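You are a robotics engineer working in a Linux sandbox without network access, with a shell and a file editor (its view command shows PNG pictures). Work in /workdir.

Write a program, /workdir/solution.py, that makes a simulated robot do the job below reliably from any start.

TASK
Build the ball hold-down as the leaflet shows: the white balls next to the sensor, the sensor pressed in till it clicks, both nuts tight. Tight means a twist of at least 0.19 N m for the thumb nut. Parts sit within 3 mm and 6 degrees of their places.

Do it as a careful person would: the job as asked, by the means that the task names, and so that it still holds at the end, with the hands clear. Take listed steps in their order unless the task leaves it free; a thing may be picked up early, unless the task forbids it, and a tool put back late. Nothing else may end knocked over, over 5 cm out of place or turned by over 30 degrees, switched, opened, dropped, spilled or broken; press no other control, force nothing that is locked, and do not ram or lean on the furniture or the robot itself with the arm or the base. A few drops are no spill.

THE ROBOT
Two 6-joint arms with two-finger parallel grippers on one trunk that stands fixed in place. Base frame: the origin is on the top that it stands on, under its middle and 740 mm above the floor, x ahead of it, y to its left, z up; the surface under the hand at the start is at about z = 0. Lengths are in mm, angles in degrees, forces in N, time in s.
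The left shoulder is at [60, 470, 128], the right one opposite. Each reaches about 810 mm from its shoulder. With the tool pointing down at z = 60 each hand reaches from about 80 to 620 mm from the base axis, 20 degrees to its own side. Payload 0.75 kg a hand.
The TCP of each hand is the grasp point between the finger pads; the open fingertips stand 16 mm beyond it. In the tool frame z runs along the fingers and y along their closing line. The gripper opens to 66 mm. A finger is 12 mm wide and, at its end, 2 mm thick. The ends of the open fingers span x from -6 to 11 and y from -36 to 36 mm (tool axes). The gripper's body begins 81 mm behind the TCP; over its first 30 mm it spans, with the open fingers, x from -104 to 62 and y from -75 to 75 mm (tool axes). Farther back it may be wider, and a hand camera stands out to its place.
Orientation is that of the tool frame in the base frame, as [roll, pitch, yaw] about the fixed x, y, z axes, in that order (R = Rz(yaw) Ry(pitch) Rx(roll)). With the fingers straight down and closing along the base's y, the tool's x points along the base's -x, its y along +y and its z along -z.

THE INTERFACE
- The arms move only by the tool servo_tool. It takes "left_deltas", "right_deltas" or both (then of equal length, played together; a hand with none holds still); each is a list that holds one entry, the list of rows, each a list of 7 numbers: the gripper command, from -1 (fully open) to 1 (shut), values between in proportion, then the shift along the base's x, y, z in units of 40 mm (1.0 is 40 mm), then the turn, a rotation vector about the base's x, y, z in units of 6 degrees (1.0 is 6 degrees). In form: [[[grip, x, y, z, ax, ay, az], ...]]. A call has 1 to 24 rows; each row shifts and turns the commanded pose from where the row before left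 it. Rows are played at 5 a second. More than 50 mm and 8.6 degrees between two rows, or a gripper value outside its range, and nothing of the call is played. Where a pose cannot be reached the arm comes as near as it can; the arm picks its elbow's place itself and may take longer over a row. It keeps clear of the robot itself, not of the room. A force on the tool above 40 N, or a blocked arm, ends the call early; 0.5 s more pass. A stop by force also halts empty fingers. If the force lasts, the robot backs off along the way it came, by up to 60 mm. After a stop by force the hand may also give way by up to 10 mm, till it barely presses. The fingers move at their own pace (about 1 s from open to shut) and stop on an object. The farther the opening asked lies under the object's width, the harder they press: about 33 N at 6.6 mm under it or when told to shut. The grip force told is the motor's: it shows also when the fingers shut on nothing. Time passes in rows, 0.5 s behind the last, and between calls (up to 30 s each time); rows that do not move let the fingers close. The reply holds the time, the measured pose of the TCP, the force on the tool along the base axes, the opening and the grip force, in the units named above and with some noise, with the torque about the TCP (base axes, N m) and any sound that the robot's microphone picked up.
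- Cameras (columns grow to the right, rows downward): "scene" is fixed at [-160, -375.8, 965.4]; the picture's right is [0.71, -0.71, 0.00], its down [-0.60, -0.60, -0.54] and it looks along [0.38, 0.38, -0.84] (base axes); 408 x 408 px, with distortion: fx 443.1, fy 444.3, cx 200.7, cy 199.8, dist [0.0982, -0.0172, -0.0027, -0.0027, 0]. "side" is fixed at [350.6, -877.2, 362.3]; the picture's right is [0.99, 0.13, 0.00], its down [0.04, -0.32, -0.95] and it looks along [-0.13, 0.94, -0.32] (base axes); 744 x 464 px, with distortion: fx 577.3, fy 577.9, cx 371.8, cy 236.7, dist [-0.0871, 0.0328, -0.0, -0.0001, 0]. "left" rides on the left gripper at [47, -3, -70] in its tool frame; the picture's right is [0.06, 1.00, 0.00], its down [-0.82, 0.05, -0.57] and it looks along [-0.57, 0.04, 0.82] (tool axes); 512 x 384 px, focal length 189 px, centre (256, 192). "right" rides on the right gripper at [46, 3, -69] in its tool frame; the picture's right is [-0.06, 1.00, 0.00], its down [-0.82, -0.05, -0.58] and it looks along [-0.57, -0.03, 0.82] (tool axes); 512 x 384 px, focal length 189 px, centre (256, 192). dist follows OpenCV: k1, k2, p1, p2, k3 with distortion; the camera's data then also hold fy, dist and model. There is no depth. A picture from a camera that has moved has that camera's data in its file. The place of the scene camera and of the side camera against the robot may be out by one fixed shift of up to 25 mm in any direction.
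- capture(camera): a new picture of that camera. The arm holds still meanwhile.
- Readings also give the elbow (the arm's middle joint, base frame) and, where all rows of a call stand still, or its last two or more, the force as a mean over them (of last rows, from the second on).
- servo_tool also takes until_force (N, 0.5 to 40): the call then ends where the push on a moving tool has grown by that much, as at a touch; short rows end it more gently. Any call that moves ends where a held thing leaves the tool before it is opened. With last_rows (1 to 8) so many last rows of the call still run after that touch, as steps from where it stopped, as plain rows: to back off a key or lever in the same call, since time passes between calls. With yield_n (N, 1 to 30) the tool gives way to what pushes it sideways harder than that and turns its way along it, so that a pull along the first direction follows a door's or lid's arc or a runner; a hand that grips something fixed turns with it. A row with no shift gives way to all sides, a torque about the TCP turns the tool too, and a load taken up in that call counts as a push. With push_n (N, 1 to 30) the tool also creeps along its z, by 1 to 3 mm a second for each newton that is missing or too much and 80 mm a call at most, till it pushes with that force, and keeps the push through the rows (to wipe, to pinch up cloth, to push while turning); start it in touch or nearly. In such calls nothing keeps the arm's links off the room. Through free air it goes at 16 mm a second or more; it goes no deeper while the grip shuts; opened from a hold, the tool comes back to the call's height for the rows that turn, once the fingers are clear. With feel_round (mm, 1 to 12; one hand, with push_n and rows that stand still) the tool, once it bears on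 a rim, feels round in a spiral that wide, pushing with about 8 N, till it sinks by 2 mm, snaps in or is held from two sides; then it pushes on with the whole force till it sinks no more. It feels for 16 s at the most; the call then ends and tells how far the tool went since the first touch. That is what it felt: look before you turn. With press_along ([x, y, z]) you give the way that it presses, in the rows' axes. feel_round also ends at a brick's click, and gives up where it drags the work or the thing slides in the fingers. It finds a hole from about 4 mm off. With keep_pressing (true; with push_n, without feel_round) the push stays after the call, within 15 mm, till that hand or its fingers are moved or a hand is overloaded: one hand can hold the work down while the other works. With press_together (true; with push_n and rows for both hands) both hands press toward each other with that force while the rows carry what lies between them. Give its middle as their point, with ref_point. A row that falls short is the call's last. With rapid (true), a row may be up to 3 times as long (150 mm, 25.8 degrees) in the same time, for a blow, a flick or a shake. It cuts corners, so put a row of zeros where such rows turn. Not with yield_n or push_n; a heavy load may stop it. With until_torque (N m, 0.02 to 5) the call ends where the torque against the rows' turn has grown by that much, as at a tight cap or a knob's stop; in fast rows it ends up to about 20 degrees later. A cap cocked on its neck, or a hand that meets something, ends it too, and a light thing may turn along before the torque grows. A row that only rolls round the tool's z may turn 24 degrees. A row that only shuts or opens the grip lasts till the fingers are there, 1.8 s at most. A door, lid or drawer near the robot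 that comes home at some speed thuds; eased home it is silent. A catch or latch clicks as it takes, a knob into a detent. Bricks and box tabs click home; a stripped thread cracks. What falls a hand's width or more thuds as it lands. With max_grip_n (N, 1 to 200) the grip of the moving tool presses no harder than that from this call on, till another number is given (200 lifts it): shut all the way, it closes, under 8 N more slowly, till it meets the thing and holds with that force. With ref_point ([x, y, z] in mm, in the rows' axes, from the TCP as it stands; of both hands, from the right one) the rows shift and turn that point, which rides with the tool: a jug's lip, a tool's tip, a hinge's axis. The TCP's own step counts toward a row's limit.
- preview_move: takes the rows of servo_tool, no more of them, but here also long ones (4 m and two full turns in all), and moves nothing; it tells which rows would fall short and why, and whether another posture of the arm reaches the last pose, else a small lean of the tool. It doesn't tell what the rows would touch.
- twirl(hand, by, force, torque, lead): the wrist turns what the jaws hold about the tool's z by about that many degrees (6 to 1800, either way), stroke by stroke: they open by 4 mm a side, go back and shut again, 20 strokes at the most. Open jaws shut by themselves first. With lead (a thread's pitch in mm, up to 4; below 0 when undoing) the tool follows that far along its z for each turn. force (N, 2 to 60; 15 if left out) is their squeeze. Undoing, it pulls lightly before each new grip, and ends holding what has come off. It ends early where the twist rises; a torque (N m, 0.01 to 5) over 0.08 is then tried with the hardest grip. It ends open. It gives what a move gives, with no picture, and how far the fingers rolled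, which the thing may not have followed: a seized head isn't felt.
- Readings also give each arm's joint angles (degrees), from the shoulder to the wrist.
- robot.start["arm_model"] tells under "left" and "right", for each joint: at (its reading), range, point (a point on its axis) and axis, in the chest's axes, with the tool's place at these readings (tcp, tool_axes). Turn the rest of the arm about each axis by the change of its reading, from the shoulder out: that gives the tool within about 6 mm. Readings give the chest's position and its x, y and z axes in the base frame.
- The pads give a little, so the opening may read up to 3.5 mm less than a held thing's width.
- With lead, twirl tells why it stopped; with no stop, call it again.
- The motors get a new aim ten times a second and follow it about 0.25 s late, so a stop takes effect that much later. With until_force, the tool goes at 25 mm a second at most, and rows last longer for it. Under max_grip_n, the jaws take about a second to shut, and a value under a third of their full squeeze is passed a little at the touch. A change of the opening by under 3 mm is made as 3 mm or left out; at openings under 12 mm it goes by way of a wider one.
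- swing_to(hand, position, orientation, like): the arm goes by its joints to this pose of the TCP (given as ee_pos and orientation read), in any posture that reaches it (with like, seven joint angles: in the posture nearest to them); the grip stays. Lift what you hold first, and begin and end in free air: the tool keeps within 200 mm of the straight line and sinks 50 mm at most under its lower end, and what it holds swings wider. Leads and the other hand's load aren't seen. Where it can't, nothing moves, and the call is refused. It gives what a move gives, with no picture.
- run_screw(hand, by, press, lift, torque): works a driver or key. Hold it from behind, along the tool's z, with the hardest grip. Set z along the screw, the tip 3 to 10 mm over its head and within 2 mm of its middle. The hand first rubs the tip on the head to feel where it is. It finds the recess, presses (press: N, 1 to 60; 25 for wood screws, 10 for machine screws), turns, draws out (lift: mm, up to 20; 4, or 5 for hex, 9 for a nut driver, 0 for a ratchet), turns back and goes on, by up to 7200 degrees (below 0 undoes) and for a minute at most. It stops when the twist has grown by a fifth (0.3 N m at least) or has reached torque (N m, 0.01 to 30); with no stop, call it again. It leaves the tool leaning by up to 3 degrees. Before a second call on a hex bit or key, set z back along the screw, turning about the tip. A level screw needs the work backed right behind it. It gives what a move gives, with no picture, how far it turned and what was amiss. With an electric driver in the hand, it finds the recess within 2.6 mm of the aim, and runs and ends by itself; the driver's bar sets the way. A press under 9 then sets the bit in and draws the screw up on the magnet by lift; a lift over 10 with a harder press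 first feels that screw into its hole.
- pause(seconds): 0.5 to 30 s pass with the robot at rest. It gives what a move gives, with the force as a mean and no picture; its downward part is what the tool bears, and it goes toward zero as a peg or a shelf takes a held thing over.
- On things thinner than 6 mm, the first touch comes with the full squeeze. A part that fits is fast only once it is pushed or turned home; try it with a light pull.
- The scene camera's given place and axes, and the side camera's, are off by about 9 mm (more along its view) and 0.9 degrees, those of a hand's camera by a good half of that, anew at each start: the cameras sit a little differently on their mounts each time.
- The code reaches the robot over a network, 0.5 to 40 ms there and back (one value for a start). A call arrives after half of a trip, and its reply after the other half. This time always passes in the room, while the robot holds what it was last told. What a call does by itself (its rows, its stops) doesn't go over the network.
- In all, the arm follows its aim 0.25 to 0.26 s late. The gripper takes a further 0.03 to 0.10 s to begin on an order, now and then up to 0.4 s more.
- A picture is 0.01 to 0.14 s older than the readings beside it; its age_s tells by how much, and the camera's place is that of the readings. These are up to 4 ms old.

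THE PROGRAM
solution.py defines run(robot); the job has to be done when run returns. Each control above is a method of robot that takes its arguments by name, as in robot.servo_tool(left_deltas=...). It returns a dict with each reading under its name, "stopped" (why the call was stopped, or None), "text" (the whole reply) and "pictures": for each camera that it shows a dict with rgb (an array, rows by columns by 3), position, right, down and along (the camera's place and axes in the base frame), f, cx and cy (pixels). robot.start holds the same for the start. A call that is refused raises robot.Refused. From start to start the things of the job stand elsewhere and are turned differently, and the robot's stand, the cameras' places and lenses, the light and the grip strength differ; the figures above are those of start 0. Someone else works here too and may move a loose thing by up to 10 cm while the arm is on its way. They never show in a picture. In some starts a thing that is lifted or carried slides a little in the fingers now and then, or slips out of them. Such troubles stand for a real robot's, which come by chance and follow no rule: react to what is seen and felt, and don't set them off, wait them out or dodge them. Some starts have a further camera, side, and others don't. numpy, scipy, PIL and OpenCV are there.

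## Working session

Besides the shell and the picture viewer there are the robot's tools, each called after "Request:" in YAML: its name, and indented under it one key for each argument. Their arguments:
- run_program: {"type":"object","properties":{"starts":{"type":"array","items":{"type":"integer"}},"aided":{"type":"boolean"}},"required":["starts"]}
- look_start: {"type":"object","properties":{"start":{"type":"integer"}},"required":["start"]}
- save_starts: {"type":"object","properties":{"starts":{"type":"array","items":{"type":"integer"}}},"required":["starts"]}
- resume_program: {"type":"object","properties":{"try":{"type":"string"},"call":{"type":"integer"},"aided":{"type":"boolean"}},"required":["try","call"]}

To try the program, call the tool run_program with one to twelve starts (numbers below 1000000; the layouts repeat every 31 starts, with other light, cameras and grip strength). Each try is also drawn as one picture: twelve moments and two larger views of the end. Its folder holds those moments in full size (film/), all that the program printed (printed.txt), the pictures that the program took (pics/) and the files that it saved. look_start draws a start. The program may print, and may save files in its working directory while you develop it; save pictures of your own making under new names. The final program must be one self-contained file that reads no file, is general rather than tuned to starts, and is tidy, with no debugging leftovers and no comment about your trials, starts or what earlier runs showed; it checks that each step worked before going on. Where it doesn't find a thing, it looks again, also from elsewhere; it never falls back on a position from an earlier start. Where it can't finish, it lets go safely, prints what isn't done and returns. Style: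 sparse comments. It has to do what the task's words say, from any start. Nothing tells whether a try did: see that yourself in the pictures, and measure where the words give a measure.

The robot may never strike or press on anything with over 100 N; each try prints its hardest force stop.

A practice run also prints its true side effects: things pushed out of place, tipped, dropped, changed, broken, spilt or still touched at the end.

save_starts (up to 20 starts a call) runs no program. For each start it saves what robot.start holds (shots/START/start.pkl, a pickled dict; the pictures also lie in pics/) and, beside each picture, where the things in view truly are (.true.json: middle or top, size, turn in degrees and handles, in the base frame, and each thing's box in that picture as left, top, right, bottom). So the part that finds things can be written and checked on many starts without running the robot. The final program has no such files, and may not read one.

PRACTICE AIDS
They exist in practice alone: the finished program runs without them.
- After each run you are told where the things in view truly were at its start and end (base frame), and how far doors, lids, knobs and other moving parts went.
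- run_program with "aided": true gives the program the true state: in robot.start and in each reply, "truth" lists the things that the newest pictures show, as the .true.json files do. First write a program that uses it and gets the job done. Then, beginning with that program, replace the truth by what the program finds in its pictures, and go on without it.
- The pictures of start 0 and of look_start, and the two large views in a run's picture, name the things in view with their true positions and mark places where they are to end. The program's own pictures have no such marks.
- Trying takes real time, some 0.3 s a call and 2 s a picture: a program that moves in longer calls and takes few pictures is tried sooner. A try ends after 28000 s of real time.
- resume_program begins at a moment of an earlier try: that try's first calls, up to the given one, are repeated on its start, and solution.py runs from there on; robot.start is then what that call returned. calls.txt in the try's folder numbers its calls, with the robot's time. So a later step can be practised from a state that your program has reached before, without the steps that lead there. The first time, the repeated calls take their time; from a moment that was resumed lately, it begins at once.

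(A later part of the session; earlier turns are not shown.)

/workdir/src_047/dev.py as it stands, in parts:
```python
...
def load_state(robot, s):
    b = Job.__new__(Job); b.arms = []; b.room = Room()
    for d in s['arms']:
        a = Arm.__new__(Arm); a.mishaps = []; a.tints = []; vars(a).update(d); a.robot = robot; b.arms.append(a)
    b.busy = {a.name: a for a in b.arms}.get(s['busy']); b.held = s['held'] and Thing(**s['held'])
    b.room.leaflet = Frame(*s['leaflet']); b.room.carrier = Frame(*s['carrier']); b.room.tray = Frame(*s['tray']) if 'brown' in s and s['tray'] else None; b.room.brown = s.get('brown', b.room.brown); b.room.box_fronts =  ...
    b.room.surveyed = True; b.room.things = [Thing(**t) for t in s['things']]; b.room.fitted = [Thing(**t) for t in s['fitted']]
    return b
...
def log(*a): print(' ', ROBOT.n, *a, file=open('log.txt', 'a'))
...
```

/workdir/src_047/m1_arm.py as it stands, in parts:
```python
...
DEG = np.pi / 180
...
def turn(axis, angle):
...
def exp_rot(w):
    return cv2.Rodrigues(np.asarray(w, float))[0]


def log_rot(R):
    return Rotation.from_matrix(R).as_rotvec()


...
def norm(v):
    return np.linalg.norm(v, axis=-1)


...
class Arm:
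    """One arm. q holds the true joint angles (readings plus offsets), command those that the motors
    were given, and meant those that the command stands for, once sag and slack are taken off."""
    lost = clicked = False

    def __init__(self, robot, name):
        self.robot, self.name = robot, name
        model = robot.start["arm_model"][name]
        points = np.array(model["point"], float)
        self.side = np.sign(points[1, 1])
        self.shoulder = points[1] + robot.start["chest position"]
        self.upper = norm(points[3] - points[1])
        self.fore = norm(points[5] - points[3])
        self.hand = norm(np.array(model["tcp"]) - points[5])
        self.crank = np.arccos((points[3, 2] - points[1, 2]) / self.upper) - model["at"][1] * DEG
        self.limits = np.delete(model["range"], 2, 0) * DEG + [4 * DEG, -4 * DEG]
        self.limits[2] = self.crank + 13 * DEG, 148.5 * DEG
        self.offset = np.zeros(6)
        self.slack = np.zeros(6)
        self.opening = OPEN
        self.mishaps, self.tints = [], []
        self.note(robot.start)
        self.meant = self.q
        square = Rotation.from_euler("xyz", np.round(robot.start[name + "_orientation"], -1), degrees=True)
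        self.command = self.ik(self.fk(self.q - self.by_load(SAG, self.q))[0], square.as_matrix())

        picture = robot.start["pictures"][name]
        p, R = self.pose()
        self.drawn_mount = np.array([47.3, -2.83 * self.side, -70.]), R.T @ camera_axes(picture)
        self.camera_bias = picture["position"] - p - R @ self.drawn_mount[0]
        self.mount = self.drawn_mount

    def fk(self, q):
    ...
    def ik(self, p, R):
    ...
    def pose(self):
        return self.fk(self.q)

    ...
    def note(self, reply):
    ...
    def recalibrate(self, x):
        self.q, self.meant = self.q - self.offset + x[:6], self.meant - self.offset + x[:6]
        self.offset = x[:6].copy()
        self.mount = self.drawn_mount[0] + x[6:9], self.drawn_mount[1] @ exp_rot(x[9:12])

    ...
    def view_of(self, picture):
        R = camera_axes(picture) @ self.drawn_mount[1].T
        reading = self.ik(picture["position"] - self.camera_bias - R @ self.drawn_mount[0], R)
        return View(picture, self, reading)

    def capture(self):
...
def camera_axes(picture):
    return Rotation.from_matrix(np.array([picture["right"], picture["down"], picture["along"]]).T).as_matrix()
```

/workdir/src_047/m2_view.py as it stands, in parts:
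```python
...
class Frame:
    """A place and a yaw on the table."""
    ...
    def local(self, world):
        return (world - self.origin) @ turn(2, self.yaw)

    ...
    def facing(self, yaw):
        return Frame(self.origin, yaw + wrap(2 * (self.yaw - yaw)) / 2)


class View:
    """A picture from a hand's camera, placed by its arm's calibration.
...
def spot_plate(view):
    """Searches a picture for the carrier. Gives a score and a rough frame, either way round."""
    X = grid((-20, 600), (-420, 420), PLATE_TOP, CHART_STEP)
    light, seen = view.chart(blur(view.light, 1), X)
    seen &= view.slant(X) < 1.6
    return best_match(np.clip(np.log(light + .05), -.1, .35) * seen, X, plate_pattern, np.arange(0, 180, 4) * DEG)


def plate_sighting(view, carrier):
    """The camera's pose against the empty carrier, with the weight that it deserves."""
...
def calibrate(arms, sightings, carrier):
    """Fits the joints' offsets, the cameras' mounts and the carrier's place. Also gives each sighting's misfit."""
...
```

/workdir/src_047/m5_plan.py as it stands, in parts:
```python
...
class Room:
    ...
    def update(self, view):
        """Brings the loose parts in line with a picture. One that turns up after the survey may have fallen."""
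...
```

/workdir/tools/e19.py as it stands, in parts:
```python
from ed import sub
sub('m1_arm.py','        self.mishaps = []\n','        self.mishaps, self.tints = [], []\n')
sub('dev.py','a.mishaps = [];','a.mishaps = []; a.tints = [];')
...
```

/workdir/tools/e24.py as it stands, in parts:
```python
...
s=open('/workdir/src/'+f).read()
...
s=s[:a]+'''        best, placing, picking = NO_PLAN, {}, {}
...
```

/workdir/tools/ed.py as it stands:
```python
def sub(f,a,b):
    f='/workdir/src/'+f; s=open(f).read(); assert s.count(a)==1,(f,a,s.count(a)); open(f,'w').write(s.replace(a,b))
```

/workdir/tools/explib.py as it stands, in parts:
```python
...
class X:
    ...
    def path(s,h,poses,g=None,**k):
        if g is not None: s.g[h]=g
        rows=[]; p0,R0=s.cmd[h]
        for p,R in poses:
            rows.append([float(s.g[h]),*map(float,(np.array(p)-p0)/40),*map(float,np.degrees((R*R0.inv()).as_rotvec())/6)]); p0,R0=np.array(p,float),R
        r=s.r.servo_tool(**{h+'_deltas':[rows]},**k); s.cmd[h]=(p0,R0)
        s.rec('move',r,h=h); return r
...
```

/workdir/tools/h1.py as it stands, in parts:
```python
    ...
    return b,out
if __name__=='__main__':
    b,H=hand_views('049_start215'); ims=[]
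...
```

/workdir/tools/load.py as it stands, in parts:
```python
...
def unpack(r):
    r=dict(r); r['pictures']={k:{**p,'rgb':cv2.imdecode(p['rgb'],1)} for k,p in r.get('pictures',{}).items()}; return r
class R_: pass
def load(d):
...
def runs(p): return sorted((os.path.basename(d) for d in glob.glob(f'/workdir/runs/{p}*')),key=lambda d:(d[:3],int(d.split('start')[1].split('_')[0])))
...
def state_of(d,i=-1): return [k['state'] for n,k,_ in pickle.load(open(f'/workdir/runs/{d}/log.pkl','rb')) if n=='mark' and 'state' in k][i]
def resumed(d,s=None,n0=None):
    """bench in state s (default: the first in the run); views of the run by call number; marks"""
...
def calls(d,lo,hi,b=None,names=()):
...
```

```bash
cd /workdir/tools; grep -n "def locate_carrier" -A42 ../src/m2_view.py ../src/m3_parts.py | cut -d- -f3- | cut -c1-140; python - <<'E'
from load import *
d='049_start215'
b=resumed(d)
for m in b.marks:
    if m['tag']=='plate' and m['n']<240: print(m['n'],b.V[m['n']].arm.name,*[f'{x}={np.round(y,2)}' for x,y in m.items() if x not in('n','tag')])
calls(d,181,187,b)
E
head -5 ../runs/049_start215/log.txt
```

```text
../src/m3_parts.py:293:def locate_carrier(view, carrier, fitted, held, least):
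    """The carrier as this picture shows it, as a Thing, or None if it is not near the given frame."""
    marks = [thing for thing in fitted if thing.kind in ("cup", "sensor", "cover")]
    covers = [thing for thing in marks if thing.kind == "cover"]
    empty = [i for i, hole in enumerate(HOLES) if all(norm((thing.p - hole)[:2]) > 5 for thing in marks)]
    edge = np.vstack([PLATE[0]] + [cover.world(OUTLINES["cover"][1]) for cover in covers])
    parts = [edge, BRACKET] + [PLATE[1 + i] for i in empty] + [t.world(OUTLINES[t.kind][0]) for t in marks]
    features = [(view.light, .05)] + [(-view.light, .05)] * (1 + len(empty))
    features += [(blur(-view.red, .8), .02) if covers and t.kind == "cup" else features_of(view, t.kind)[0]
                 for t in marks]
    screens = [outside_of(view.project(carrier.world(cover.world(OUTLINES["cover"][0] * .8))), 0) for cover in covers]
    if held:
        p, R = view.tool
        solid = OUTLINES["cover"][0] if held.kind == "cover" else BULK[held.kind]
        screens.append(outside_of(view.project(p + held.world(solid) @ R.T), 5))

    def placed(x):
        return Thing("carrier", carrier.origin + x[:3], turn(2, carrier.yaw + x[3]))

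    fit = fit_outlines(view, lambda x: [view.project(placed(x).world(part)) for part in parts], features,
                       [4, 4, 1.5, .03], (10, 6, 3, 2.2), screens)
    mark("plate", x=fit.x, support=fit.support, matched=fit.matched, seen=fit.seen)  #dev
    plain = fit.support > least and fit.matched.sum() > 60
    return replace(placed(fit.x), score=fit.matched.sum() * fit.support) if plain else None


def sits_there(view, part):
    """Whether the picture shows a built-in part at this pose."""
    if part.kind in BALLS:
        inside = np.vstack([facing_ring(view, part.p + 4 * UP, radius) for radius in (1, 2.5, 4, 5.5)])
        middle, bright = np.percentile(view.read(view.light + .7 * view.red, inside), [50, 75])
        mark("sits", kind=part.kind, middle=middle, bright=bright)  #dev
        return view.sees(inside).all() and bright > .42 and (middle > 1.3) == (part.kind == "white")
    found, fit = fit_standing(view, part, (8, 5, 3, 2, 1.5), 2.5, 1 if part.kind == "cover" else 2)
    off = at(view.ground(view.project(found.p), part.p[2]), found.p[2]) - part.p
    mark("sits", kind=part.kind, off=off, support=fit.support, exposure=fit.exposure)  #dev
    proud = 6 if part.kind in ("cover", "nut") else 3
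    return fit.support > .5 and fit.exposure > .3 and norm(off[:2]) < 3.5 and -7 < off[2] < proud
59 right x=[ 2.44  0.9  -0.64 -0.  ] support=0.88 matched=[165.  41.  18.   0.  61.   4.  81.   0.] seen=[170  76  18   0  62   6  88   0]
64 right x=[-0.26  0.11 -0.11 -0.  ] support=0.91 matched=[196.  47.  21.   0.  56.  11.  64.  64.] seen=[198  74  21   0  58  15  70  71]
76 left x=[-1.84 -0.45 -0.12  0.  ] support=0.94 matched=[151.  20.  32.  52.  61.   0.   0.  32.] seen=[153  26  32  61  61   0   0  38]
85 left x=[-0.33 -0.19  0.03 -0.  ] support=0.92 matched=[156.  17.  41.  56.  52.   0.   0.  40.] seen=[157  29  41  68  52   0   0  46]
91 left x=[-0.19 -0.13  0.02 -0.  ] support=0.92 matched=[168.  29.  33.  42.  63.   0.  52.  78.] seen=[174  44  33  54  64   0  59  78]
102 left x=[ 0.26  0.7  -0.41  0.  ] support=0.93 matched=[195.  17.  56.   0.   0.   0.  53.  48.] seen=[205  30  56   0   0   0  55  50]
106 left x=[-0.12  0.01 -0.21 -0.  ] support=0.94 matched=[194.  19.  54.   0.   0.   0.  51.  50.] seen=[205  30  54   0   0   0  54  50]
110 left x=[ 0.15 -0.12 -0.51 -0.  ] support=0.92 matched=[192.  15.  57.   0.   0.   0.  48.  41.] seen=[202  29  57   0   0   0  54  41]
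115 left x=[-0.28  0.11 -0.46 -0.  ] support=0.9 matched=[232.  27.  48.   0.   7.  47.  52.  60.] seen=[240  45  48   0   9  50  60  75]
127 left x=[-0.66 -0.18 -1.11  0.  ] support=0.91 matched=[202.   0.  58.   0.   0.  34.  47.   0.] seen=[231   0  58   0   0  39  47   0]
133 left x=[-0.07 -0.87 -0.46  0.  ] support=0.96 matched=[190.   0.  45.   9.  51.  61.   0.  72.] seen=[200   0  48   9  54  62   0  72]
145 left x=[ 1.76  2.   -0.55 -0.  ] support=0.8 matched=[175.   0.   0.   7.   0.  23.  60.  25.] seen=[189   0   0   7   0  31 107  28]
149 left x=[-0.01 -0.21 -0.23 -0.  ] support=0.82 matched=[182.   0.   0.   9.   0.   8.  36.  25.] seen=[186   0   0   9   0  13  84  26]
155 left x=[-0.05  0.41 -0.28 -0.  ] support=0.81 matched=[184.   0.   0.   7.   0.  10.  35.  26.] seen=[187   0   0   7   0  16  87  26]
168 left x=[-0.32 -4.89 -0.25  0.  ] support=0.63 matched=[116.   3.   0.  14.  52.  69.   0.   0.] seen=[149  44   0  42  52  69   0  50]
168 left x=[-0.55 -4.47 -0.26  0.04] support=0.63 matched=[116.   3.   0.  14.  52.  69.   0.   0.] seen=[149  44   0  42  52  69   0  50]
168 left x=[-5.07  8.28 -0.25  0.  ] support=0.63 matched=[116.   3.   0.  14.  52.  69.   0.   0.] seen=[149  44   0  42  52  69   0  50]
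168 left x=[-4.87  8.83 -0.24  0.04] support=0.63 matched=[116.   3.   0.  14.  52.  69.   0.   0.] seen=[149  44   0  42  52  69   0  50]
168 left x=[-2.35  1.5   0.22  0.  ] support=0.36 matched=[130.   4.   0.   5.   6.   6.   3.   3.] seen=[160  41   0  38  48  61  24  64]
168 left x=[-1.74  2.24  0.21  0.03] support=0.36 matched=[129.   4.   0.   5.   6.   6.   3.   3.] seen=[160  41   0  38  48  61  24  64]
168 left x=[  3.85 -15.9   -0.45   0.  ] support=0.94 matched=[170.  28.  43.  33.  34.  52.  68.  44.] seen=[173  37  43  33  42  52  69  55]
168 left x=[  4.9  -15.05  -0.45   0.03] support=0.94 matched=[170.  28.  43.  33.  34.  52.  68.  44.] seen=[173  37  43  33  42  52  69  55]
168 left x=[-0.9  -2.73 -0.45  0.  ] support=0.94 matched=[170.  28.  43.  33.  34.  52.  68.  44.] seen=[173  37  43  33  42  52  69  55]
168 left x=[ 0.58 -1.74 -0.45  0.03] support=0.94 matched=[170.  28.  43.  33.  34.  52.  68.  44.] seen=[173  37  43  33  42  52  69  55]
168 left x=[-5.65 10.43 -0.46  0.  ] support=0.94 matched=[170.  28.  43.  33.  34.  52.  69.  44.] seen=[173  37  43  33  42  52  69  55]
168 left x=[-3.75 11.57 -0.45  0.03] support=0.94 matched=[170.  28.  43.  33.  34.  52.  68.  44.] seen=[173  37  43  33  42  52  69  55]
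168 left x=[ 0.83 -7.21  0.29  0.  ] support=0.34 matched=[143.   7.   4.   4.   2.   5.   5.   1.] seen=[201  34  47  29  38  46  57  48]
168 left x=[ 3.19 -6.01  0.3   0.03] support=0.34 matched=[141.   6.   4.   4.   2.   5.   5.   1.] seen=[201  34  47  29  38  46  57  48]
168 left x=[  3.09 -13.71  -0.08  -0.  ] support=0.46 matched=[126.   1.  15.   0.   0.  33.  52.   0.] seen=[219  33  42  27  36  43  52  44]
168 left x=[  5.85 -12.27  -0.07   0.03] support=0.45 matched=[124.   1.  15.   0.   0.  32.  52.   0.] seen=[218  33  42  27  36  42  52  44]
168 left x=[-1.6  -0.67 -0.01 -0.  ] support=0.46 matched=[124.   1.  15.   2.   0.  33.  52.   0.] seen=[218  33  42  27  36  42  52  44]
168 left x=[ 1.58  0.9  -0.01  0.03] support=0.46 matched=[122.   1.  15.   2.   0.  33.  52.   0.] seen=[217  33  42  27  36  42  52  44]
168 left x=[-0.01 -0.13 -0.56  0.  ] support=0.85 matched=[170.  28.  33.  34.  52.  69.  47.   0.] seen=[173  37  33  42  52  69  55  50]
168 left x=[ 0.01  0.13 -0.39 -0.  ] support=0.85 matched=[170.  28.  43.  34.  52.  68.  44.   0.] seen=[173  37  43  42  52  69  55  44]
183 left x=[ 0.52  2.18 -0.63  0.  ] support=0.79 matched=[162.   0.   0.   0.   0.  34.  63.  21.] seen=[166   0   0   0   0  43 126  21]
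188 left x=[ 0.08 -0.08 -0.75 -0.  ] support=0.8 matched=[166.   0.   0.   6.   0.  30.  57.  21.] seen=[170   0   0   6   0  35 118  21]
193 left x=[-0.16  0.11 -0.36 -0.  ] support=0.78 matched=[163.   0.   0.   1.   0.  32.  55.  19.] seen=[167   0   0   1   0  38 120  19]
207 left x=[ 0.23 -4.3  -0.33  0.  ] support=0.63 matched=[117.   2.   0.  14.  52.  69.   0.   0.] seen=[149  44   0  42  52  69   0  49]
207 left x=[-0.5  -4.43 -0.33  0.04] support=0.63 matched=[117.   2.   0.  14.  52.  69.   0.   0.] seen=[149  44   0  42  52  69   0  49]
207 left x=[-4.54  8.86 -0.34  0.  ] support=0.63 matched=[117.   2.   0.  14.  52.  69.   0.   0.] seen=[149  44   0  42  52  69   0  49]
207 left x=[-4.83  8.88 -0.33  0.04] support=0.63 matched=[117.   2.   0.  14.  52.  69.   0.   0.] seen=[149  44   0  42  52  69   0  49]
207 left x=[-1.85  2.    0.24 -0.  ] support=0.36 matched=[129.   4.   0.   4.   4.   7.   3.   4.] seen=[160  41   0  38  48  61  23  64]
207 left x=[-1.71  2.19  0.23  0.03] support=0.36 matched=[129.   5.   0.   5.   4.   7.   3.   4.] seen=[160  41   0  38  48  61  23  64]
207 left x=[  4.33 -15.39  -0.41  -0.  ] support=0.93 matched=[170.  29.  42.  33.  32.  52.  69.  43.] seen=[174  37  42  33  42  52  69  55]
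207 left x=[  4.91 -15.07  -0.4    0.03] support=0.93 matched=[171.  29.  42.  33.  32.  52.  69.  43.] seen=[174  37  42  33  42  52  69  55]
207 left x=[-0.44 -2.23 -0.4  -0.  ] support=0.93 matched=[171.  29.  42.  33.  32.  52.  69.  43.] seen=[174  37  42  33  42  52  69  55]
207 left x=[ 0.58 -1.75 -0.4   0.03] support=0.93 matched=[171.  29.  42.  33.  32.  52.  69.  43.] seen=[174  37  42  33  42  52  69  55]
207 left x=[-5.2  10.93 -0.41 -0.  ] support=0.93 matched=[171.  29.  42.  33.  32.  52.  69.  43.] seen=[174  37  42  33  42  52  69  55]
207 left x=[-3.74 11.56 -0.41  0.03] support=0.93 matched=[171.  29.  42.  33.  32.  52.  69.  43.] seen=[174  37  42  33  42  52  69  55]
207 left x=[ 1.39 -6.95  0.23  0.  ] support=0.33 matched=[139.   6.   4.   4.   2.   4.   4.   2.] seen=[201  34  47  29  38  46  57  48]
207 left x=[ 3.29 -6.18  0.24  0.03] support=0.33 matched=[139.   6.   4.   4.   2.   4.   4.   2.] seen=[201  34  47  29  38  46  57  48]
207 left x=[  3.12 -12.06   0.08  -0.  ] support=0.4 matched=[125.   1.   7.   2.   0.  30.  34.   0.] seen=[222  33  43  27  36  43  53  45]
207 left x=[  5.82 -12.18  -0.18   0.03] support=0.44 matched=[121.   1.  14.   1.   0.  32.  50.   0.] seen=[219  33  42  27  36  43  52  44]
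207 left x=[-1.18 -0.17 -0.2  -0.  ] support=0.45 matched=[124.   1.  14.   0.   0.  32.  52.   0.] seen=[218  33  42  27  36  42  52  44]
207 left x=[ 1.58  0.95 -0.19  0.03] support=0.45 matched=[124.   1.  14.   0.   0.  32.  52.   0.] seen=[218  33  42  27  36  42  52  44]
207 left x=[ 0.   -0.08 -0.44  0.  ] support=0.84 matched=[171.  30.  33.  32.  52.  69.  43.   0.] seen=[174  37  33  42  52  69  55  49]
207 left x=[ 0.    0.07 -0.36 -0.  ] support=0.85 matched=[170.  29.  42.  32.  52.  69.  43.   0.] seen=[174  37  42  42  52  69  55  44]
222 left x=[ 0.71  2.33 -0.65  0.  ] support=0.76 matched=[164.   0.   0.   0.   0.  30.  54.  20.] seen=[168   0   0   0   0  41 125  20]
227 left x=[-0.33 -0.23 -0.63 -0.  ] support=0.76 matched=[165.   0.   0.   4.   0.  25.  44.  21.] seen=[169   0   0   4   0  32 115  21]
233 left x=[ 0.27 -0.11 -0.54  0.  ] support=0.78 matched=[164.   0.   0.   4.   0.  26.  53.  20.] seen=[168   0   0   4   0  33 116  20]
181 l 10 tips [242.4  67.9  76.3] tilt 0 F [-1.3, 2.5, -0.4] w 38.8  
182 l 3 tips [243.5  67.8  50.3] tilt 0 F [-0.3, -0.1, 1.7] w 38.8  
183 capture left
      tag=hand x=[-2.7   0.4   1.   -0.   -0.02 -0.  ] support=0.83
184 l 4 tips [244.4  71.4  42. ] tilt 7 F [0.1, -2.8, -0.4] w 38.8  
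185 l 2 tips [245.5  72.2  42.5] tilt 7 F [-0.2, 1.2, -0.1] w 38.8  
186 l 17 tips [247.3  69.6  35.7] tilt 1 F [-3.7, 4.3, 17.3] w 38.5  
187 l 4 tips [246.6  71.1  52. ] tilt 0 F [0.3, 0.2, -2.1] w 38.5  
  48 cal 18 [1.7 2.9 3.8]
  48 finding the carrier 
  61 in [ -0.   -0.9 -12. ]
  83 in [ 1.3 -2.4 -0.1]
  88 in [-1.  -4.1 -9.9]
```

```bash
cd /workdir/tools; grep -h " cal " ../runs/04[3679]*/log.txt | awk '{print $3,$4,$5,$6,$7}' | tr '\n' ';'; echo; grep -n "def plate_sighting" -B12 -A75 ../src/m2_view.py | cut -d- -f2- | cut -c1-130; grep -n '"cal"' ../src/*.py
```

```text
20 [0.6 0.8 3.1] ;18 [1.8 2.5 6.3] ;19 [1. 1.9 3.5] ;21 [1.2 1.5 2.2] ;21 [1.6 2.2 2.5] ;20 [1. 1.8 2.4] ;17 [0.8 1. 1.6] ;13 [1.3 1.6 2.1] ;20 [1.1 1.9 2.4] ;19 [2. 2.9 4.6] ;19 [1.4 2. 3.3] ;21 [0.7 0.9 1.5] ;21 [0.8 1.1 1.4] ;21 [1.5 2.2 2.6] ;19 [0.8 1.4 1.7] ;21 [0.9 1.2 1.4] ;21 [1.2 1.9 3.5] ;21 [1.4 2.1 2.7] ;21 [1.3 1.7 2.6] ;21 [1.3 1.6 2.7] ;21 [1.3 1.9 4.2] ;19 [1.1 1.8 1.9] ;21 [0.6 0.9 1.3] ;21 [0.6 0.9 2. ];20 [1.1 1.5 2. ];21 [1.3 2.2 2.9] ;21 [1.1 1.8 2.4] ;21 [0.8 1.2 1.4] ;18 [1.6 2.6 4. ];20 [1.6 2.4 4.1] ;21 [1.3 2.1 3.7] ;22 [1.3 1.9 4.1] ;22 [1. 1.2 1.5] ;22 [1.4 2.1 2.8] ;20 [0.5 0.7 1.3] ;21 [1.1 1.3 1.9] ;18 [1.7 2.9 3.8] ;
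    return weights([((beyond < -2) & (hole > 21), 1.), ((hole < 16) & (hole > 11), -.4),
                    ((beyond > 2) & (beyond < 12), -.6)])


def spot_plate(view):
    """Searches a picture for the carrier. Gives a score and a rough frame, either way round."""
    X = grid((-20, 600), (-420, 420), PLATE_TOP, CHART_STEP)
    light, seen = view.chart(blur(view.light, 1), X)
    seen &= view.slant(X) < 1.6
    return best_match(np.clip(np.log(light + .05), -.1, .35) * seen, X, plate_pattern, np.arange(0, 180, 4) * DEG)


239:def plate_sighting(view, carrier):
    """The camera's pose against the empty carrier, with the weight that it deserves."""
    C, R = carrier.local(view.C), turn(2, -carrier.yaw) @ view.R

    def camera(x):
        axes = R @ exp_rot(x[3:])
        return axes @ R.T @ C + x[:3], axes

    fit = fit_outlines(view, lambda x: [view.project(part, camera(x)) for part in PLATE],
                       [(view.light, .06)] + [(-view.light, .06)] * 6, [20] * 3 + [.1] * 3, (7, 4, 2.5, 1.5))
    if fit.support < .7 or fit.exposure < .35 or fit.matched[1:].sum() < 60:
        return None
    spread = fit.spread + np.diag([.35] * 3 + [.002] * 3) ** 2
    return view, *camera(fit.x), np.linalg.cholesky(np.linalg.inv(spread))


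def toward_bracket(carrier, views):
    """The carrier's frame, turned so that its x points to the black bracket."""
    patch = lattice([114, 120, 136, 142], [-13, 13], [0])
    shades = []
    for frame in (carrier, carrier.moved([0, 0, np.pi])):
        seen = [np.median(v.read(v.light, frame.world(patch))) for v in views if v.sees(frame.world(patch)).all()]
        shades.append(np.median(seen) if seen else .65)
    return carrier.moved([0, 0, np.pi * (shades[1] < shades[0])])


def calibrate(arms, sightings, carrier):
    """Fits the joints' offsets, the cameras' mounts and the carrier's place. Also gives each sighting's misfit."""
    joints, mount = np.array([1.2, .6, .6, 2, 2, 2]) * DEG, [5] * 3 + [.4 * DEG] * 3
    prior = np.r_[np.tile(np.r_[joints, mount], len(arms)), 50, 50, .2]
    C, R, weight = (np.array([s[i] for s in sightings]) for i in (1, 2, 3))
    readings = np.array([s[0].reading for s in sightings])

    def misfit(x):
        x = x * prior
        frame, error = carrier.moved(x[-3:]), np.zeros((len(sightings), 6))
        for arm, y in zip(arms, x[:-3].reshape(-1, 12)):
            own = np.array([s[0].arm is arm for s in sightings])
            if own.any():
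                p, T = arm.fk(readings[own] + y[:6])
                axes = turn(2, -frame.yaw) @ T @ arm.drawn_mount[1] @ exp_rot(y[9:])
                place = frame.local(p + T @ (arm.drawn_mount[0] + y[6:9]))
                error[own] = np.c_[place - np.einsum("nij,nj->ni", axes @ flip(R[own]), C[own]),
                                   log_rot(flip(R[own]) @ axes)]
        return np.einsum("nij,ni->nj", weight, error)

    x = least_squares(lambda x: np.r_[misfit(x).ravel(), x], np.zeros(len(prior))).x
    x = least_squares(lambda x: np.r_[misfit(x).ravel(), x], x, loss="soft_l1", f_scale=1.5, max_nfev=15).x
    return (x * prior)[:-3].reshape(-1, 12), carrier.moved((x * prior)[-3:]), np.sqrt((misfit(x) ** 2).mean(1))


def leaflet_pattern(yaw):
    reach = np.arange(-264, 265, CHART_STEP)
    x, y, _ = (lattice(reach, reach, [0]) @ turn(2, yaw)).T
    y = abs(y)
    return weights([((x > 0) & (x < 24) & (y < 210), 1.), ((x < 0) & (x > -24) & (y < 210), -.85),
                    ((x > 0) & (x < 24) & (y > 215) & (y < 260), -.15)])


def spot_leaflet(views, carrier):
    """The middle and yaw of the leaflet's foot."""
    X = grid((330, 720), (-440, 440), 0, CHART_STEP)
    white, count = np.zeros(X.shape[:2], np.float32), np.zeros(X.shape[:2], np.float32)
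    aside = (abs(carrier.local(X)[..., :2]) > [125, 72]).any(-1)
    for view in views:
        light, seen = view.chart(view.light, X)
        seen &= aside & (view.slant(X) < 2.2)
        white += seen * np.clip((light - 1.25) / .2, -1, 1)
        count += seen
    return best_match(white / np.maximum(count, 1), X, leaflet_pattern, np.arange(-24, 25, 2) * DEG)[1]


@lru_cache(maxsize=None)
def tray_pattern(yaw):
    reach = np.arange(-108, 109, CHART_STEP)
    beyond = (abs(lattice(reach, reach, [0]) @ turn(2, yaw))[:, :2] - TRAY).max(1)
../src/m6_setup.py:107:        log("cal", len(misfit), np.percentile(misfit, [50, 85, 100]))  #dev
```

```bash
cd /workdir/tools; cat > cal9.py <<'E'
from load import *
def sights(d):
    f=f'/workdir/v/si_{d}.pkl'
    r=load(d); s=state_of(d,0); n0=[k['n'] for nm,k,_ in r.log if nm=='mark' and 'state' in k][0]
    c=Frame(*s['carrier']); V=[v for v in r.views[2:] if v.n<=n0]
    if os.path.exists(f): raw=pickle.load(open(f,'rb'))
    else:
        raw=[]
        for i,v in enumerate(V):
            fr=spot_plate(v)[1]; si=fr and plate_sighting(v,fr.facing(c.yaw))
            if si: raw.append((i,)+tuple(si[1:]))
        pickle.dump(raw,open(f,'wb'))
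    return r,c,[(V[x[0]],)+x[1:] for x in raw]
if __name__=='__main__':
    r,c,S=sights('049_start215'); arms=list(r.arms.values())
    x,c2,mis=calibrate(arms,S,c); print(c2.origin,c2.yaw/DEG); print(x[:,:6]/DEG,x[:,6:9],x[:,9:]/DEG)
    for (v,C,R,W),m in zip(S,mis):
        y=x[arms.index(v.arm)]; p,T=v.arm.fk(v.reading+y[:6]); axes=turn(2,-c2.yaw)@T@v.arm.drawn_mount[1]@exp_rot(y[9:]); place=c2.local(p+T@(v.arm.drawn_mount[0]+y[6:9]))
        print(v.n,v.arm.name[0],np.round(v.reading/DEG),'%.1f'%m,np.round((place-axes@R.T@C)@axes,1),np.round(log_rot(R.T@axes)/DEG,2),'dist %.0f'%norm(C),'age',v.age,np.round(abs(v.moved).max()/DEG,2),v.f if hasattr(v,'f') else '')
E
python cal9.py; sed -n 1,75p ../src/m2_view.py
```

```text
[288.67  26.96  26.  ] 289.8881958489682
[[-0.15 -0.8   0.67 -2.01 -0.24  1.83]
 [-0.27 -0.58  0.87  0.15  0.39  0.31]] [[-9.91  0.23 -0.46]
 [-2.44 -2.86 -6.22]] [[ 0.12 -0.18 -0.04]
 [ 0.5   0.19  0.16]]
6 r [ 37. -18. 103.  -0.  95. -53.] 3.9 [  0.1  -2.7 -10.2] [ 0.84 -0.49  0.52] dist 483 age 0.115 0.07 189.1
8 r [ 55.   2.  81.  -0.  97. -35.] 2.2 [ 0.  -0.5 -3.4] [ 0.75 -0.13  0.26] dist 393 age 0.103 0.08 189.1
10 r [ 64.  28.  43.   0. 109. -26.] 1.9 [ 0.4  1.1 -0.1] [ 0.61 -0.28 -0.22] dist 333 age 0.092 0.11 189.1
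13 l [ -4. -27. 110.  -0.  97.  86.] 0.8 [ 0.5 -0.3 -0.9] [ 0.17 -0.    0.12] dist 549 age 0.099 1.18 189.1
15 l [-36. -18. 102.   0.  95.  54.] 1.3 [-1.1  0.  -0.5] [ 0.19 -0.09 -0.  ] dist 443 age 0.111 1.17 189.1
17 l [-54.   1.  82.  -0.  96.  36.] 1.6 [-1.1 -0.4 -0.9] [0.1  0.16 0.08] dist 357 age 0.09 0.87 189.1
19 l [-63.  27.  44.  -0. 108.  27.] 1.2 [-0.5  0.8  0.3] [ 0.12 -0.03 -0.12] dist 313 age 0.112 1.25 189.1
23 l [-75.  -8. 106.  23.  60. -87.] 2.5 [-0.2  0.2 -0.8] [-0.55  0.22  0.49] dist 289 age 0.115 0.3 189.1
25 l [-56.   1. 111.  -7.  38. -25.] 1.2 [ 0.  -0.3  0.6] [-0.3   0.03 -0.03] dist 208 age 0.093 0.14 189.1
27 l [-73.  11.  76.  15.  83.  17.] 1.1 [ 0.4 -0.5  0.6] [0.19 0.1  0.22] dist 296 age 0.092 0.79 189.1
29 l [-74.  44.  41.  22. 104.  17.] 2.3 [ 1.8 -0.5  0.2] [0.01 0.26 0.15] dist 199 age 0.104 1.85 189.1
31 l [-50.   4. 106. -24.  48.  88.] 1.2 [ 0.1 -0.2  0.2] [ 0.33  0.03 -0.14] dist 211 age 0.089 1.15 189.1
33 l [-57.  32.  39.  -5. 109.  92.] 0.9 [ 0.2  0.2 -0.4] [-0.14 -0.19 -0.21] dist 300 age 0.1 0.97 189.1
38 r [59. 17. 68.  6. 78. 54.] 1.5 [ 1.2 -0.1  0. ] [-0.13 -0.15 -0.12] dist 291 age 0.12 0.03 189.1
40 r [61.  2. 95.  4. 54. 29.] 3.2 [ 0.1 -0.4 -1.6] [-0.64 -0.39 -0.46] dist 285 age 0.089 0.1 189.1
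44 r [ 79.  48.  35. -23.  95. -45.] 2.8 [-1.4 -0.3  1.6] [ 0.17  0.44 -0.01] dist 206 age 0.118 0.19 189.1
46 r [ 77.  27.  72. -20.  68. -70.] 2.9 [ 0.7 -1.1  2. ] [0.21 0.2  0.04] dist 204 age 0.119 0.07 189.1
48 r [  51.   28.   70.   30.   73. -115.] 3.0 [-1.3  0.8  0.8] [-0.24  0.15  0.7 ] dist 208 age 0.096 0.05 189.1

# ---------------------------------------------------------------- pictures

FINGER_SHAPE = np.array([[-3, -.5, 17], [10, -.5, 17], [-3, 3.5, 17], [10, 3.5, 17],
                         [-18, 1, -66], [20, 1, -52], [-18, 56, -66], [20, 46, -52]], float)
PIXELS = lattice(np.arange(4, 512, 6), np.arange(4, 384, 6))


@dataclass
class Frame:
    """A place and a yaw on the table."""
    origin: np.ndarray
    yaw: float = 0.

    def world(self, local):
        return self.origin + np.asarray(local, float) @ turn(2, self.yaw).T

    def local(self, world):
        return (world - self.origin) @ turn(2, self.yaw)

    def moved(self, x):
        return Frame(self.origin + [x[0], x[1], 0], self.yaw + x[2])

    def facing(self, yaw):
        return Frame(self.origin, yaw + wrap(2 * (self.yaw - yaw)) / 2)


class View:
    """A picture from a hand's camera, placed by its arm's calibration.

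    Against the table's grey, light is the brightness, red the excess of red over blue, warm that as a share.
    """

    def __init__(self, picture, arm, reading):
        self.rgb = np.ascontiguousarray(picture["rgb"])
        self.f = picture["f"]
        self.centre = np.array([picture["cx"], picture["cy"]]) - .5
        self.arm, self.reading, self.width = arm, reading, arm.width
        self.place()
        spots = PIXELS[self.open_at(PIXELS) & (self.ray(PIXELS)[:, 2] < -.6)].astype(int)
        colours = self.rgb[spots[:, 1], spots[:, 0]] + 1.
        tint = np.log(colours[:, 0] / colours[:, 2])
        arm.tints.append(np.median(tint))
        off = abs(tint - np.median(arm.tints))
        greys = colours[off <= max(.2, np.percentile(off, 3))]
        red, green, blue = cv2.split((self.rgb / np.percentile(greys, 45, axis=0)).astype(np.float32))
        self.light = .3 * red + .59 * green + .11 * blue
        self.red = red - blue
        self.warm = self.red / (red + blue + .15)

    def place(self):
        self.tool = p, R = self.arm.fk(self.reading + self.arm.offset)
        self.C, self.R = p + R @ self.arm.mount[0], R @ self.arm.mount[1]
        hidden = np.zeros(self.rgb.shape[:2], np.uint8)
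        for side in (-1, 1):
            finger = (FINGER_SHAPE + [0, self.width / 2, 0]) * [1, side, 1]
            outline = self.project(p + finger @ R.T)
            cv2.fillConvexPoly(hidden, cv2.convexHull(outline[np.isfinite(outline[:, 0])].astype(np.int32)), 1)
            u = int(np.clip(outline[0, 0] + 110 * side, 0, hidden.shape[1]))
            hidden[195:, slice(0, u) if side < 0 else slice(u, None)] = 1
        self.free = cv2.dilate(hidden, np.ones((7, 7), np.uint8)) == 0

    def project(self, X, camera=None):
        C, R = camera or (self.C, self.R)
        q = (X - C) @ R
        return np.where(q[..., 2:] > 10, self.centre + self.f * q[..., :2] / np.maximum(q[..., 2:], 10), np.nan)

    def ray(self, uv):
        uv = np.asarray(uv, float)
        d = np.concatenate([(uv - self.centre) / self.f, np.ones(uv.shape[:-1] + (1,))], -1) @ self.R.T
        return d / norm(d)[..., None]

    def ground(self, uv, z):
        d = self.ray(uv)
        return self.C + d * (z - self.C[2]) / np.minimum(d[..., 2:], -1e-3)
```

```bash
cd /workdir/tools; python - <<'E'
from cal9 import *
for d in ['049_start215']+runs('047')+runs('046')[:6]:
    r=load(d); out=[]
    for h,a in r.arms.items():
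        mv=np.array([v.moved for v in r.views[2:] if v.arm is a])/DEG
        out+= [h[0],np.round(a.camera_bias,1),np.round(np.percentile(abs(mv).max(1),[50,90]),2)]
    print(d[4:],*out,open(f'../runs/{d}/log.txt').readline().split('cal')[1].strip())
r=load('049_start215'); a=r.arms['left']
for v in r.views[2:22]:
    if v.arm is a: print(v.n,np.round(v.moved/DEG,2),np.round(a.fk(v.reading)[0]-a.fk(v.reading-v.moved)[0],1))
E
```

```text
Shell command timed out.
Tool interaction exceeded 880.0 seconds.
```

```bash

```

```text
(no output)
```

```bash
pkill -f "python -" ; free -m | head -2; cd /workdir/tools; cat > cb.py <<'E'
from load import *
def light(d,nmax=50):
    L=pickle.load(open(f'/workdir/runs/{d}/log.pkl','rb')); r=R_(); r.start=unpack(L[0][2]); r.arms={h:Arm(r,h) for h in('left','right')}; r.caps=[]; n=0
    for name,k,rep in L:
        if name in('start','mark'): continue
        n+=1
        if n>nmax: break
        if name=='capture':
            a=r.arms[k['camera']]; r.caps.append((n,a,a.q.copy(),rep['pictures'][a.name]))
        elif 'clock' in rep:
            for a in r.arms.values(): a.note(rep)
    return r
if __name__=='__main__':
    r=light('049_start215')
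    for h,a in r.arms.items(): print(h,a.camera_bias,a.shoulder)
    for n,a,q,pic in r.caps:
        p,R=a.fk(q); print(n,a.name[0],np.round((pic['position']-p)@R,1),np.round(log_rot((R@a.drawn_mount[1]).T@camera_axes(pic))/DEG,2))
E
timeout 100 python cb.py
```

```text
               total        used        free      shared  buff/cache   available
Mem:            3984         288        3788          13          62        3695
left [-3.83 -1.35 -2.81] [ 60.1 470.  128.1]
right [ 0.93 -0.22 -0.11] [  60.1 -470.   128.1]
4 r [ 47.3   2.2 -70. ] [ 0.02  0.04 -0.01]
6 r [ 47.2   2.1 -69.9] [ 0.    0.02 -0.01]
8 r [ 47.4   1.8 -70.1] [-0.06  0.02  0.07]
10 r [ 47.4   1.9 -70. ] [-0.03  0.08  0.02]
13 l [ 49.7  -2.9 -67.3] [-0.08 -0.04  0.04]
15 l [ 49.7  -3.  -67.2] [-0.07 -0.03  0.01]
17 l [ 50.1  -3.3 -67.1] [-0.11 -0.03  0.04]
19 l [ 50.   -3.2 -67.1] [-0.08 -0.05  0.02]
21 l [ 51.9  -3.9 -67.2] [-0.07  0.07  0.09]
23 l [ 51.4  -3.9 -66.9] [-0.07 -0.01  0.06]
25 l [ 51.   -3.9 -66.8] [-0.02  0.06  0.07]
27 l [ 50.   -3.1 -67. ] [-0.1   0.04  0.04]
29 l [ 49.7  -3.  -67.4] [-0.01 -0.05  0.01]
31 l [ 50.1  -2.5 -66.7] [-0.09  0.07  0.02]
33 l [ 50.6  -2.2 -67.1] [-0.06  0.01  0.04]
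36 r [ 46.9   3.1 -69.5] [-0.   -0.03  0.01]
38 r [ 46.4   2.7 -69.9] [0.01 0.02 0.02]
40 r [ 46.4   2.4 -69.6] [ 0.04  0.04 -0.  ]
42 r [ 47.3   2.3 -69.5] [0.02 0.09 0.01]
44 r [ 47.9   2.5 -69.8] [-0.07 -0.04  0.02]
46 r [ 48.    2.4 -69.6] [-0.08 -0.02 -0.02]
48 r [ 48.    2.6 -69.9] [-0.02  0.   -0.02]
```

```bash
cd /workdir/tools; cat > cb2.py <<'E'
from cb import *
import gc
out={}
for d in ['049_start215']+runs('047')+runs('046'):
    r=light(d); row=[]
    for h,a in r.arms.items():
        A=[];y=[]
        for n,b,q,pic in r.caps:
            if b is a: p,R=a.fk(q); A.append(np.c_[np.eye(3),R]); y.append(pic['position']-p-R@a.drawn_mount[0])
        A=np.vstack(A); y=np.concatenate(y); x=np.linalg.lstsq(A,y,rcond=None)[0]
        row+=[h[0],'bias',np.round(x[:3],1),'mount',np.round(x[3:],1),'%.2f'%(A@x-y).std()]
    print(d[9:],*row,open(f'../runs/{d}/log.txt').readline().split('[')[1].strip(),flush=True); del r; gc.collect()
E
timeout 120 python cb2.py
```

```text
215 l bias [-0.1 -1.1 -0.4] mount [ 3.7 -0.1  2.5] 0.13 r bias [ 0.8  0.  -0.1] mount [0. 0. 0.] 0.13 1.7 2.9 3.8]
166 l bias [-1.1  0.1 -0.2] mount [0.  0.1 0.2] 0.14 r bias [-0.  -0.8 -0.2] mount [ 0.   0.  -0.1] 0.14 1.1 1.5 2. ]
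167 l bias [ 1.1 -0.2 -0.7] mount [-0.  -0.2 -0.5] 0.12 r bias [ 0.   0.7 -0.3] mount [-0.1  0.  -0.2] 0.13 1.3 2.2 2.9]
168 l bias [ 0.3  0.7 -0.5] mount [-0.1  0.  -0.2] 0.15 r bias [-0.5  0.2 -0.1] mount [-0.1 -0.  -0.1] 0.13 1.1 1.8 2.4]
169 l bias [-0.8  0.6 -0.1] mount [ 0.  -0.1  0.2] 0.15 r bias [-0.3 -0.6 -0.1] mount [-0.   0.1  0. ] 0.15 0.8 1.2 1.4]
170 l bias [ 1.1 -0.  -0.4] mount [ 0.  -0.  -0.1] 0.13 r bias [0.1 0.8 0.1] mount [-0.1  0.   0.1] 0.14 1.6 2.6 4. ]
171 l bias [-1.   0.6  0.1] mount [0.1 0.  0.4] 0.16 r bias [-0.4 -0.7 -0.1] mount [-0.1  0.   0.1] 0.14 1.6 2.4 4.1]
172 l bias [ 0.8  0.2 -0.3] mount [-0.1 -0.  -0. ] 0.15 r bias [-0.1  0.6  0.1] mount [0.  0.  0.2] 0.16 1.3 2.1 3.7]
173 l bias [ 0.8  0.4 -0.4] mount [ 0.1 -0.  -0. ] 0.09 r bias [-0.4  0.6  0.3] mount [ 0.  -0.1  0.5] 0.14 1.3 1.9 4.1]
174 l bias [-1.2 -0.1 -0.4] mount [-0.  0. -0.] 0.12 r bias [ 0.1 -0.8 -0.2] mount [-0.  -0.1 -0.2] 0.13 1.  1.2 1.5]
177 l bias [-0.6  0.9 -0.3] mount [ 0.1  0.1 -0. ] 0.13 r bias [-0.6 -0.4 -0.2] mount [ 0.  -0.1 -0.1] 0.12 1.4 2.1 2.8]
179 l bias [-0.6 -0.9 -0.4] mount [-0.   0.  -0.1] 0.11 r bias [ 0.7 -0.5 -0.2] mount [-0.   0.  -0.1] 0.14 0.5 0.7 1.3]
181 l bias [ 0.8 -0.3 -0. ] mount [ 0.1 -0.1  0.2] 0.12 r bias [0.  0.6 0.3] mount [ 0.1 -0.1  0.3] 0.14 1.1 1.3 1.9]
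144 l bias [ 0.8 -0.  -0.3] mount [-0.   0.1 -0. ] 0.13 r bias [ 0.   0.5 -0.1] mount [-0.1 -0.1  0. ] 0.13 0.8 1.1 1.4]
147 l bias [-0.7 -0.8 -0.5] mount [-0.2  0.1 -0.2] 0.14 r bias [ 0.6 -0.6  0. ] mount [ 0.1 -0.   0.1] 0.17 1.5 2.2 2.6]
149 l bias [ 0.4 -0.6 -0.2] mount [-0.  0.  0.] 0.15 r bias [ 0.5  0.3 -0.3] mount [-0.1  0.  -0.2] 0.15 0.8 1.4 1.7]
156 l bias [ 0.  -0.8 -0.5] mount [-0.1 -0.1 -0.2] 0.12 r bias [ 0.7  0.  -0.1] mount [ 0.   0.1 -0. ] 0.14 0.9 1.2 1.4]
157 l bias [ 1.  -0.2 -0.1] mount [-0.1 -0.1  0.2] 0.19 r bias [ 0.1  0.8 -0.1] mount [0.8 0.1 0.6] 0.11 1.2 1.9 3.5]
158 l bias [-0.8  0.4 -0.2] mount [-0.  -0.1  0. ] 0.16 r bias [-0.2 -0.6 -0.3] mount [-0.  -0.  -0.2] 0.14 1.4 2.1 2.7]
160 l bias [-1.  -0.6 -0.1] mount [-0.   0.1  0.2] 0.13 r bias [ 0.4 -0.7 -0. ] mount [-0.   0.1  0.1] 0.16 1.3 1.7 2.6]
161 l bias [0.3 0.6 0. ] mount [ 0.1 -0.   0.2] 0.15 r bias [-0.6  0.2  0.2] mount [-0.  -0.   0.3] 0.17 1.3 1.6 2.7]
162 l bias [ 0.6  1.1 -0.4] mount [-0.2  0.  -0.1] 0.14 r bias [-0.7  0.4  0.1] mount [-0.   0.   0.1] 0.14 1.3 1.9 4.2]
163 l bias [ 0.4  0.9 -0.2] mount [0.1 0.  0.1] 0.14 r bias [-0.7  0.4 -0.2] mount [-0.1  0.1 -0.1] 0.13 1.1 1.8 1.9]
164 l bias [-1.2 -0.2 -0.5] mount [ 0.   0.1 -0.3] 0.18 r bias [ 0.  -0.7  0.4] mount [-0.  -0.1  0.4] 0.16 0.6 0.9 1.3]
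165 l bias [0.4 0.8 0. ] mount [-0.1 -0.1  0.1] 0.14 r bias [-0.6  0.3 -0.2] mount [ 0.  -0.  -0.2] 0.15 0.6 0.9 2. ]
```

```bash
cd /workdir/tools; cat > e1.py <<'E'
from ed import *
sub('m1_arm.py','''        p, R = self.pose()
        self.drawn_mount = np.array([47.3, -2.83 * self.side, -70.]), R.T @ camera_axes(picture)
        self.camera_bias = picture["position"] - p - R @ self.drawn_mount[0]
        self.mount = self.drawn_mount
''','''        self.drawn_mount = np.array([47.3, -2.83 * self.side, -70.]), self.pose()[1].T @ camera_axes(picture)
        self.mount = self.drawn_mount
        self.camera_shifts = .1 * np.eye(6, 7)
''')
sub('m1_arm.py','''        R = camera_axes(picture) @ self.drawn_mount[1].T
        reading = self.ik(picture["position"] - self.camera_bias - R @ self.drawn_mount[0], R)
        return View(picture, self, reading)
''','''        """A camera's given place is off the drawn one by a shift in the base frame and one in the tool's.
        Both are learnt from the pictures before the calibration."""
        R = camera_axes(picture) @ self.drawn_mount[1].T
        p, ways = picture["position"] - R @ self.drawn_mount[0], np.c_[np.eye(3), R]
        if not self.calibrated:
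            self.camera_shifts = np.vstack([self.camera_shifts, np.c_[ways, p - self.pose()[0]]])
        shifts = np.linalg.lstsq(self.camera_shifts[:, :6], self.camera_shifts[:, 6], rcond=None)[0]
        return View(picture, self, self.ik(p - ways @ shifts, R))
''')
sub('m1_arm.py','    lost = clicked = False\n','    lost = clicked = calibrated = False\n')
sub('m1_arm.py','        self.offset = x[:6].copy()\n','        self.offset, self.calibrated = x[:6].copy(), True\n')
sub('dev.py',"vars(a).update(d); a.robot = robot;","vars(a).update(d); a.robot = robot; a.calibrated = True; a.camera_shifts = d['camera_shifts'] if 'camera_shifts' in d else np.c_[np.eye(6), np.r_[d['camera_bias'], 0, 0, 0]];")
E
python e1.py; grep -rn camera_bias ../src/m*.py; cat > cb3.py <<'E'
from cb import *
import gc,sys
def views_of(d):
    r=light(d); V=[]
    for n,a,q,pic in r.caps:
        a.q=q; v=a.view_of({**pic,'rgb':cv2.imdecode(pic['rgb'],1)}); v.n=n; V.append(v)
    return r,V
if __name__=='__main__':
  for d in sys.argv[1:]:
    r,V=views_of(d); arms=list(r.arms.values()); F=[spot_plate(v) for v in V]; c=max(F,key=lambda f:f[0])[1]; f0=V[0].f
    for s in (.985,1,1.015):
        S=[]
        for v,(sc,fr) in zip(V,F):
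            v.f=f0*s; si=fr and plate_sighting(v,fr.facing(c.yaw))
            if si: S.append(si)
        x,c2,mis=calibrate(arms,S,c); own=np.array([si[0].arm is arms[0] for si in S])
        print(d[9:],s,len(S),'l %.2f r %.2f'%(mis[own].mean(),mis[~own].mean()),c2.origin[:2],'%.1f'%(c2.yaw/DEG),x[:,6:9].ravel().round(1),flush=True)
    del r,V; gc.collect()
E
timeout 200 python cb3.py 049_start215 047_start170 047_start171 047_start179 047_start167
```

```text
215 0.985 19 l 2.29 r 3.09 [287.43  27.11] 110.1 [-9.3  0.5  2.9 -3.9 -3.6 -4.8]
215 1 18 l 1.30 r 2.66 [286.69  27.71] 110.1 [-6.4 -0.   0.7 -2.5 -2.7 -6.3]
215 1.015 18 l 1.88 r 2.72 [287.81  28.34] 110.2 [-3.6 -0.8 -1.5 -0.1 -2.4 -7.9]
170 0.985 18 l 2.91 r 1.95 [281.52  -7.48] 3.9 [-0.2  2.   5.  -8.1  1.   1.6]
170 1 18 l 2.26 r 1.23 [281.06  -7.49] 3.8 [ 1.4  1.9  3.3 -6.1  1.3 -0. ]
170 1.015 18 l 1.84 r 1.51 [281.2   -6.89] 3.9 [ 3.2  1.8  0.5 -4.3  1.5 -1.6]
171 0.985 20 l 2.70 r 1.91 [342.8   67.39] 86.9 [ 2.6  3.2 -2.9 -1.   7.7 -2.4]
171 1 19 l 2.16 r 1.06 [342.29  68.04] 87.0 [ 4.2  1.9 -3.7  0.7  8.5 -4.5]
171 1.015 18 l 1.77 r 1.47 [343.57  68.38] 87.0 [ 7.7  1.1 -5.4  3.6  9.2 -6.2]
179 0.985 20 l 1.37 r 1.31 [257.61 114.61] 18.8 [ 3.4 -0.3  4.7 -0.6  0.7  2.9]
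179 1 20 l 0.62 r 0.42 [257.6  114.92] 18.8 [ 5.6 -0.4  2.6  0.9  0.3  1. ]
179 1.015 20 l 1.22 r 1.30 [257.7  115.33] 18.9 [ 7.4 -0.6  0.5  2.4 -0.1 -1. ]
167 0.985 21 l 2.20 r 2.12 [388.09  -0.5 ] 105.4 [-0.8 -3.1  3.5 -1.9 -1.3  1.2]
167 1 21 l 1.36 r 1.49 [388.54  -0.37] 105.4 [ 0.4 -3.1  1.8  0.5 -0.8 -0.5]
167 1.015 21 l 1.48 r 1.69 [388.88  -0.08] 105.5 [ 2.1 -3.7 -0.   3.2 -0.4 -2. ]
```

```bash
cd /workdir/runs; python - <<'E'
import json,glob
for d in sorted(glob.glob('04[78]_start*')):
    out=[]
    for h in ('left','right'):
        j=json.load(open(sorted(glob.glob(f'{d}/pics/*_{h}.json'))[1]))
        out.append({k:v for k,v in j.items() if k not in('position','right','down','along','age_s','camera','name')})
    print(d[9:],*out) if d[-1] in '015' else None
E
```

```text
170 {'f': 189.1, 'cx': 256.0, 'cy': 192.0} {'f': 189.1, 'cx': 256.0, 'cy': 192.0}
171 {'f': 189.1, 'cx': 256.0, 'cy': 192.0} {'f': 189.1, 'cx': 256.0, 'cy': 192.0}
181 {'f': 189.1, 'cx': 256.0, 'cy': 192.0} {'f': 189.1, 'cx': 256.0, 'cy': 192.0}
190 {'f': 189.1, 'cx': 256.0, 'cy': 192.0} {'f': 189.1, 'cx': 256.0, 'cy': 192.0}
191 {'f': 189.1, 'cx': 256.0, 'cy': 192.0} {'f': 189.1, 'cx': 256.0, 'cy': 192.0}
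215 {'f': 189.1, 'cx': 256.0, 'cy': 192.0} {'f': 189.1, 'cx': 256.0, 'cy': 192.0}
```

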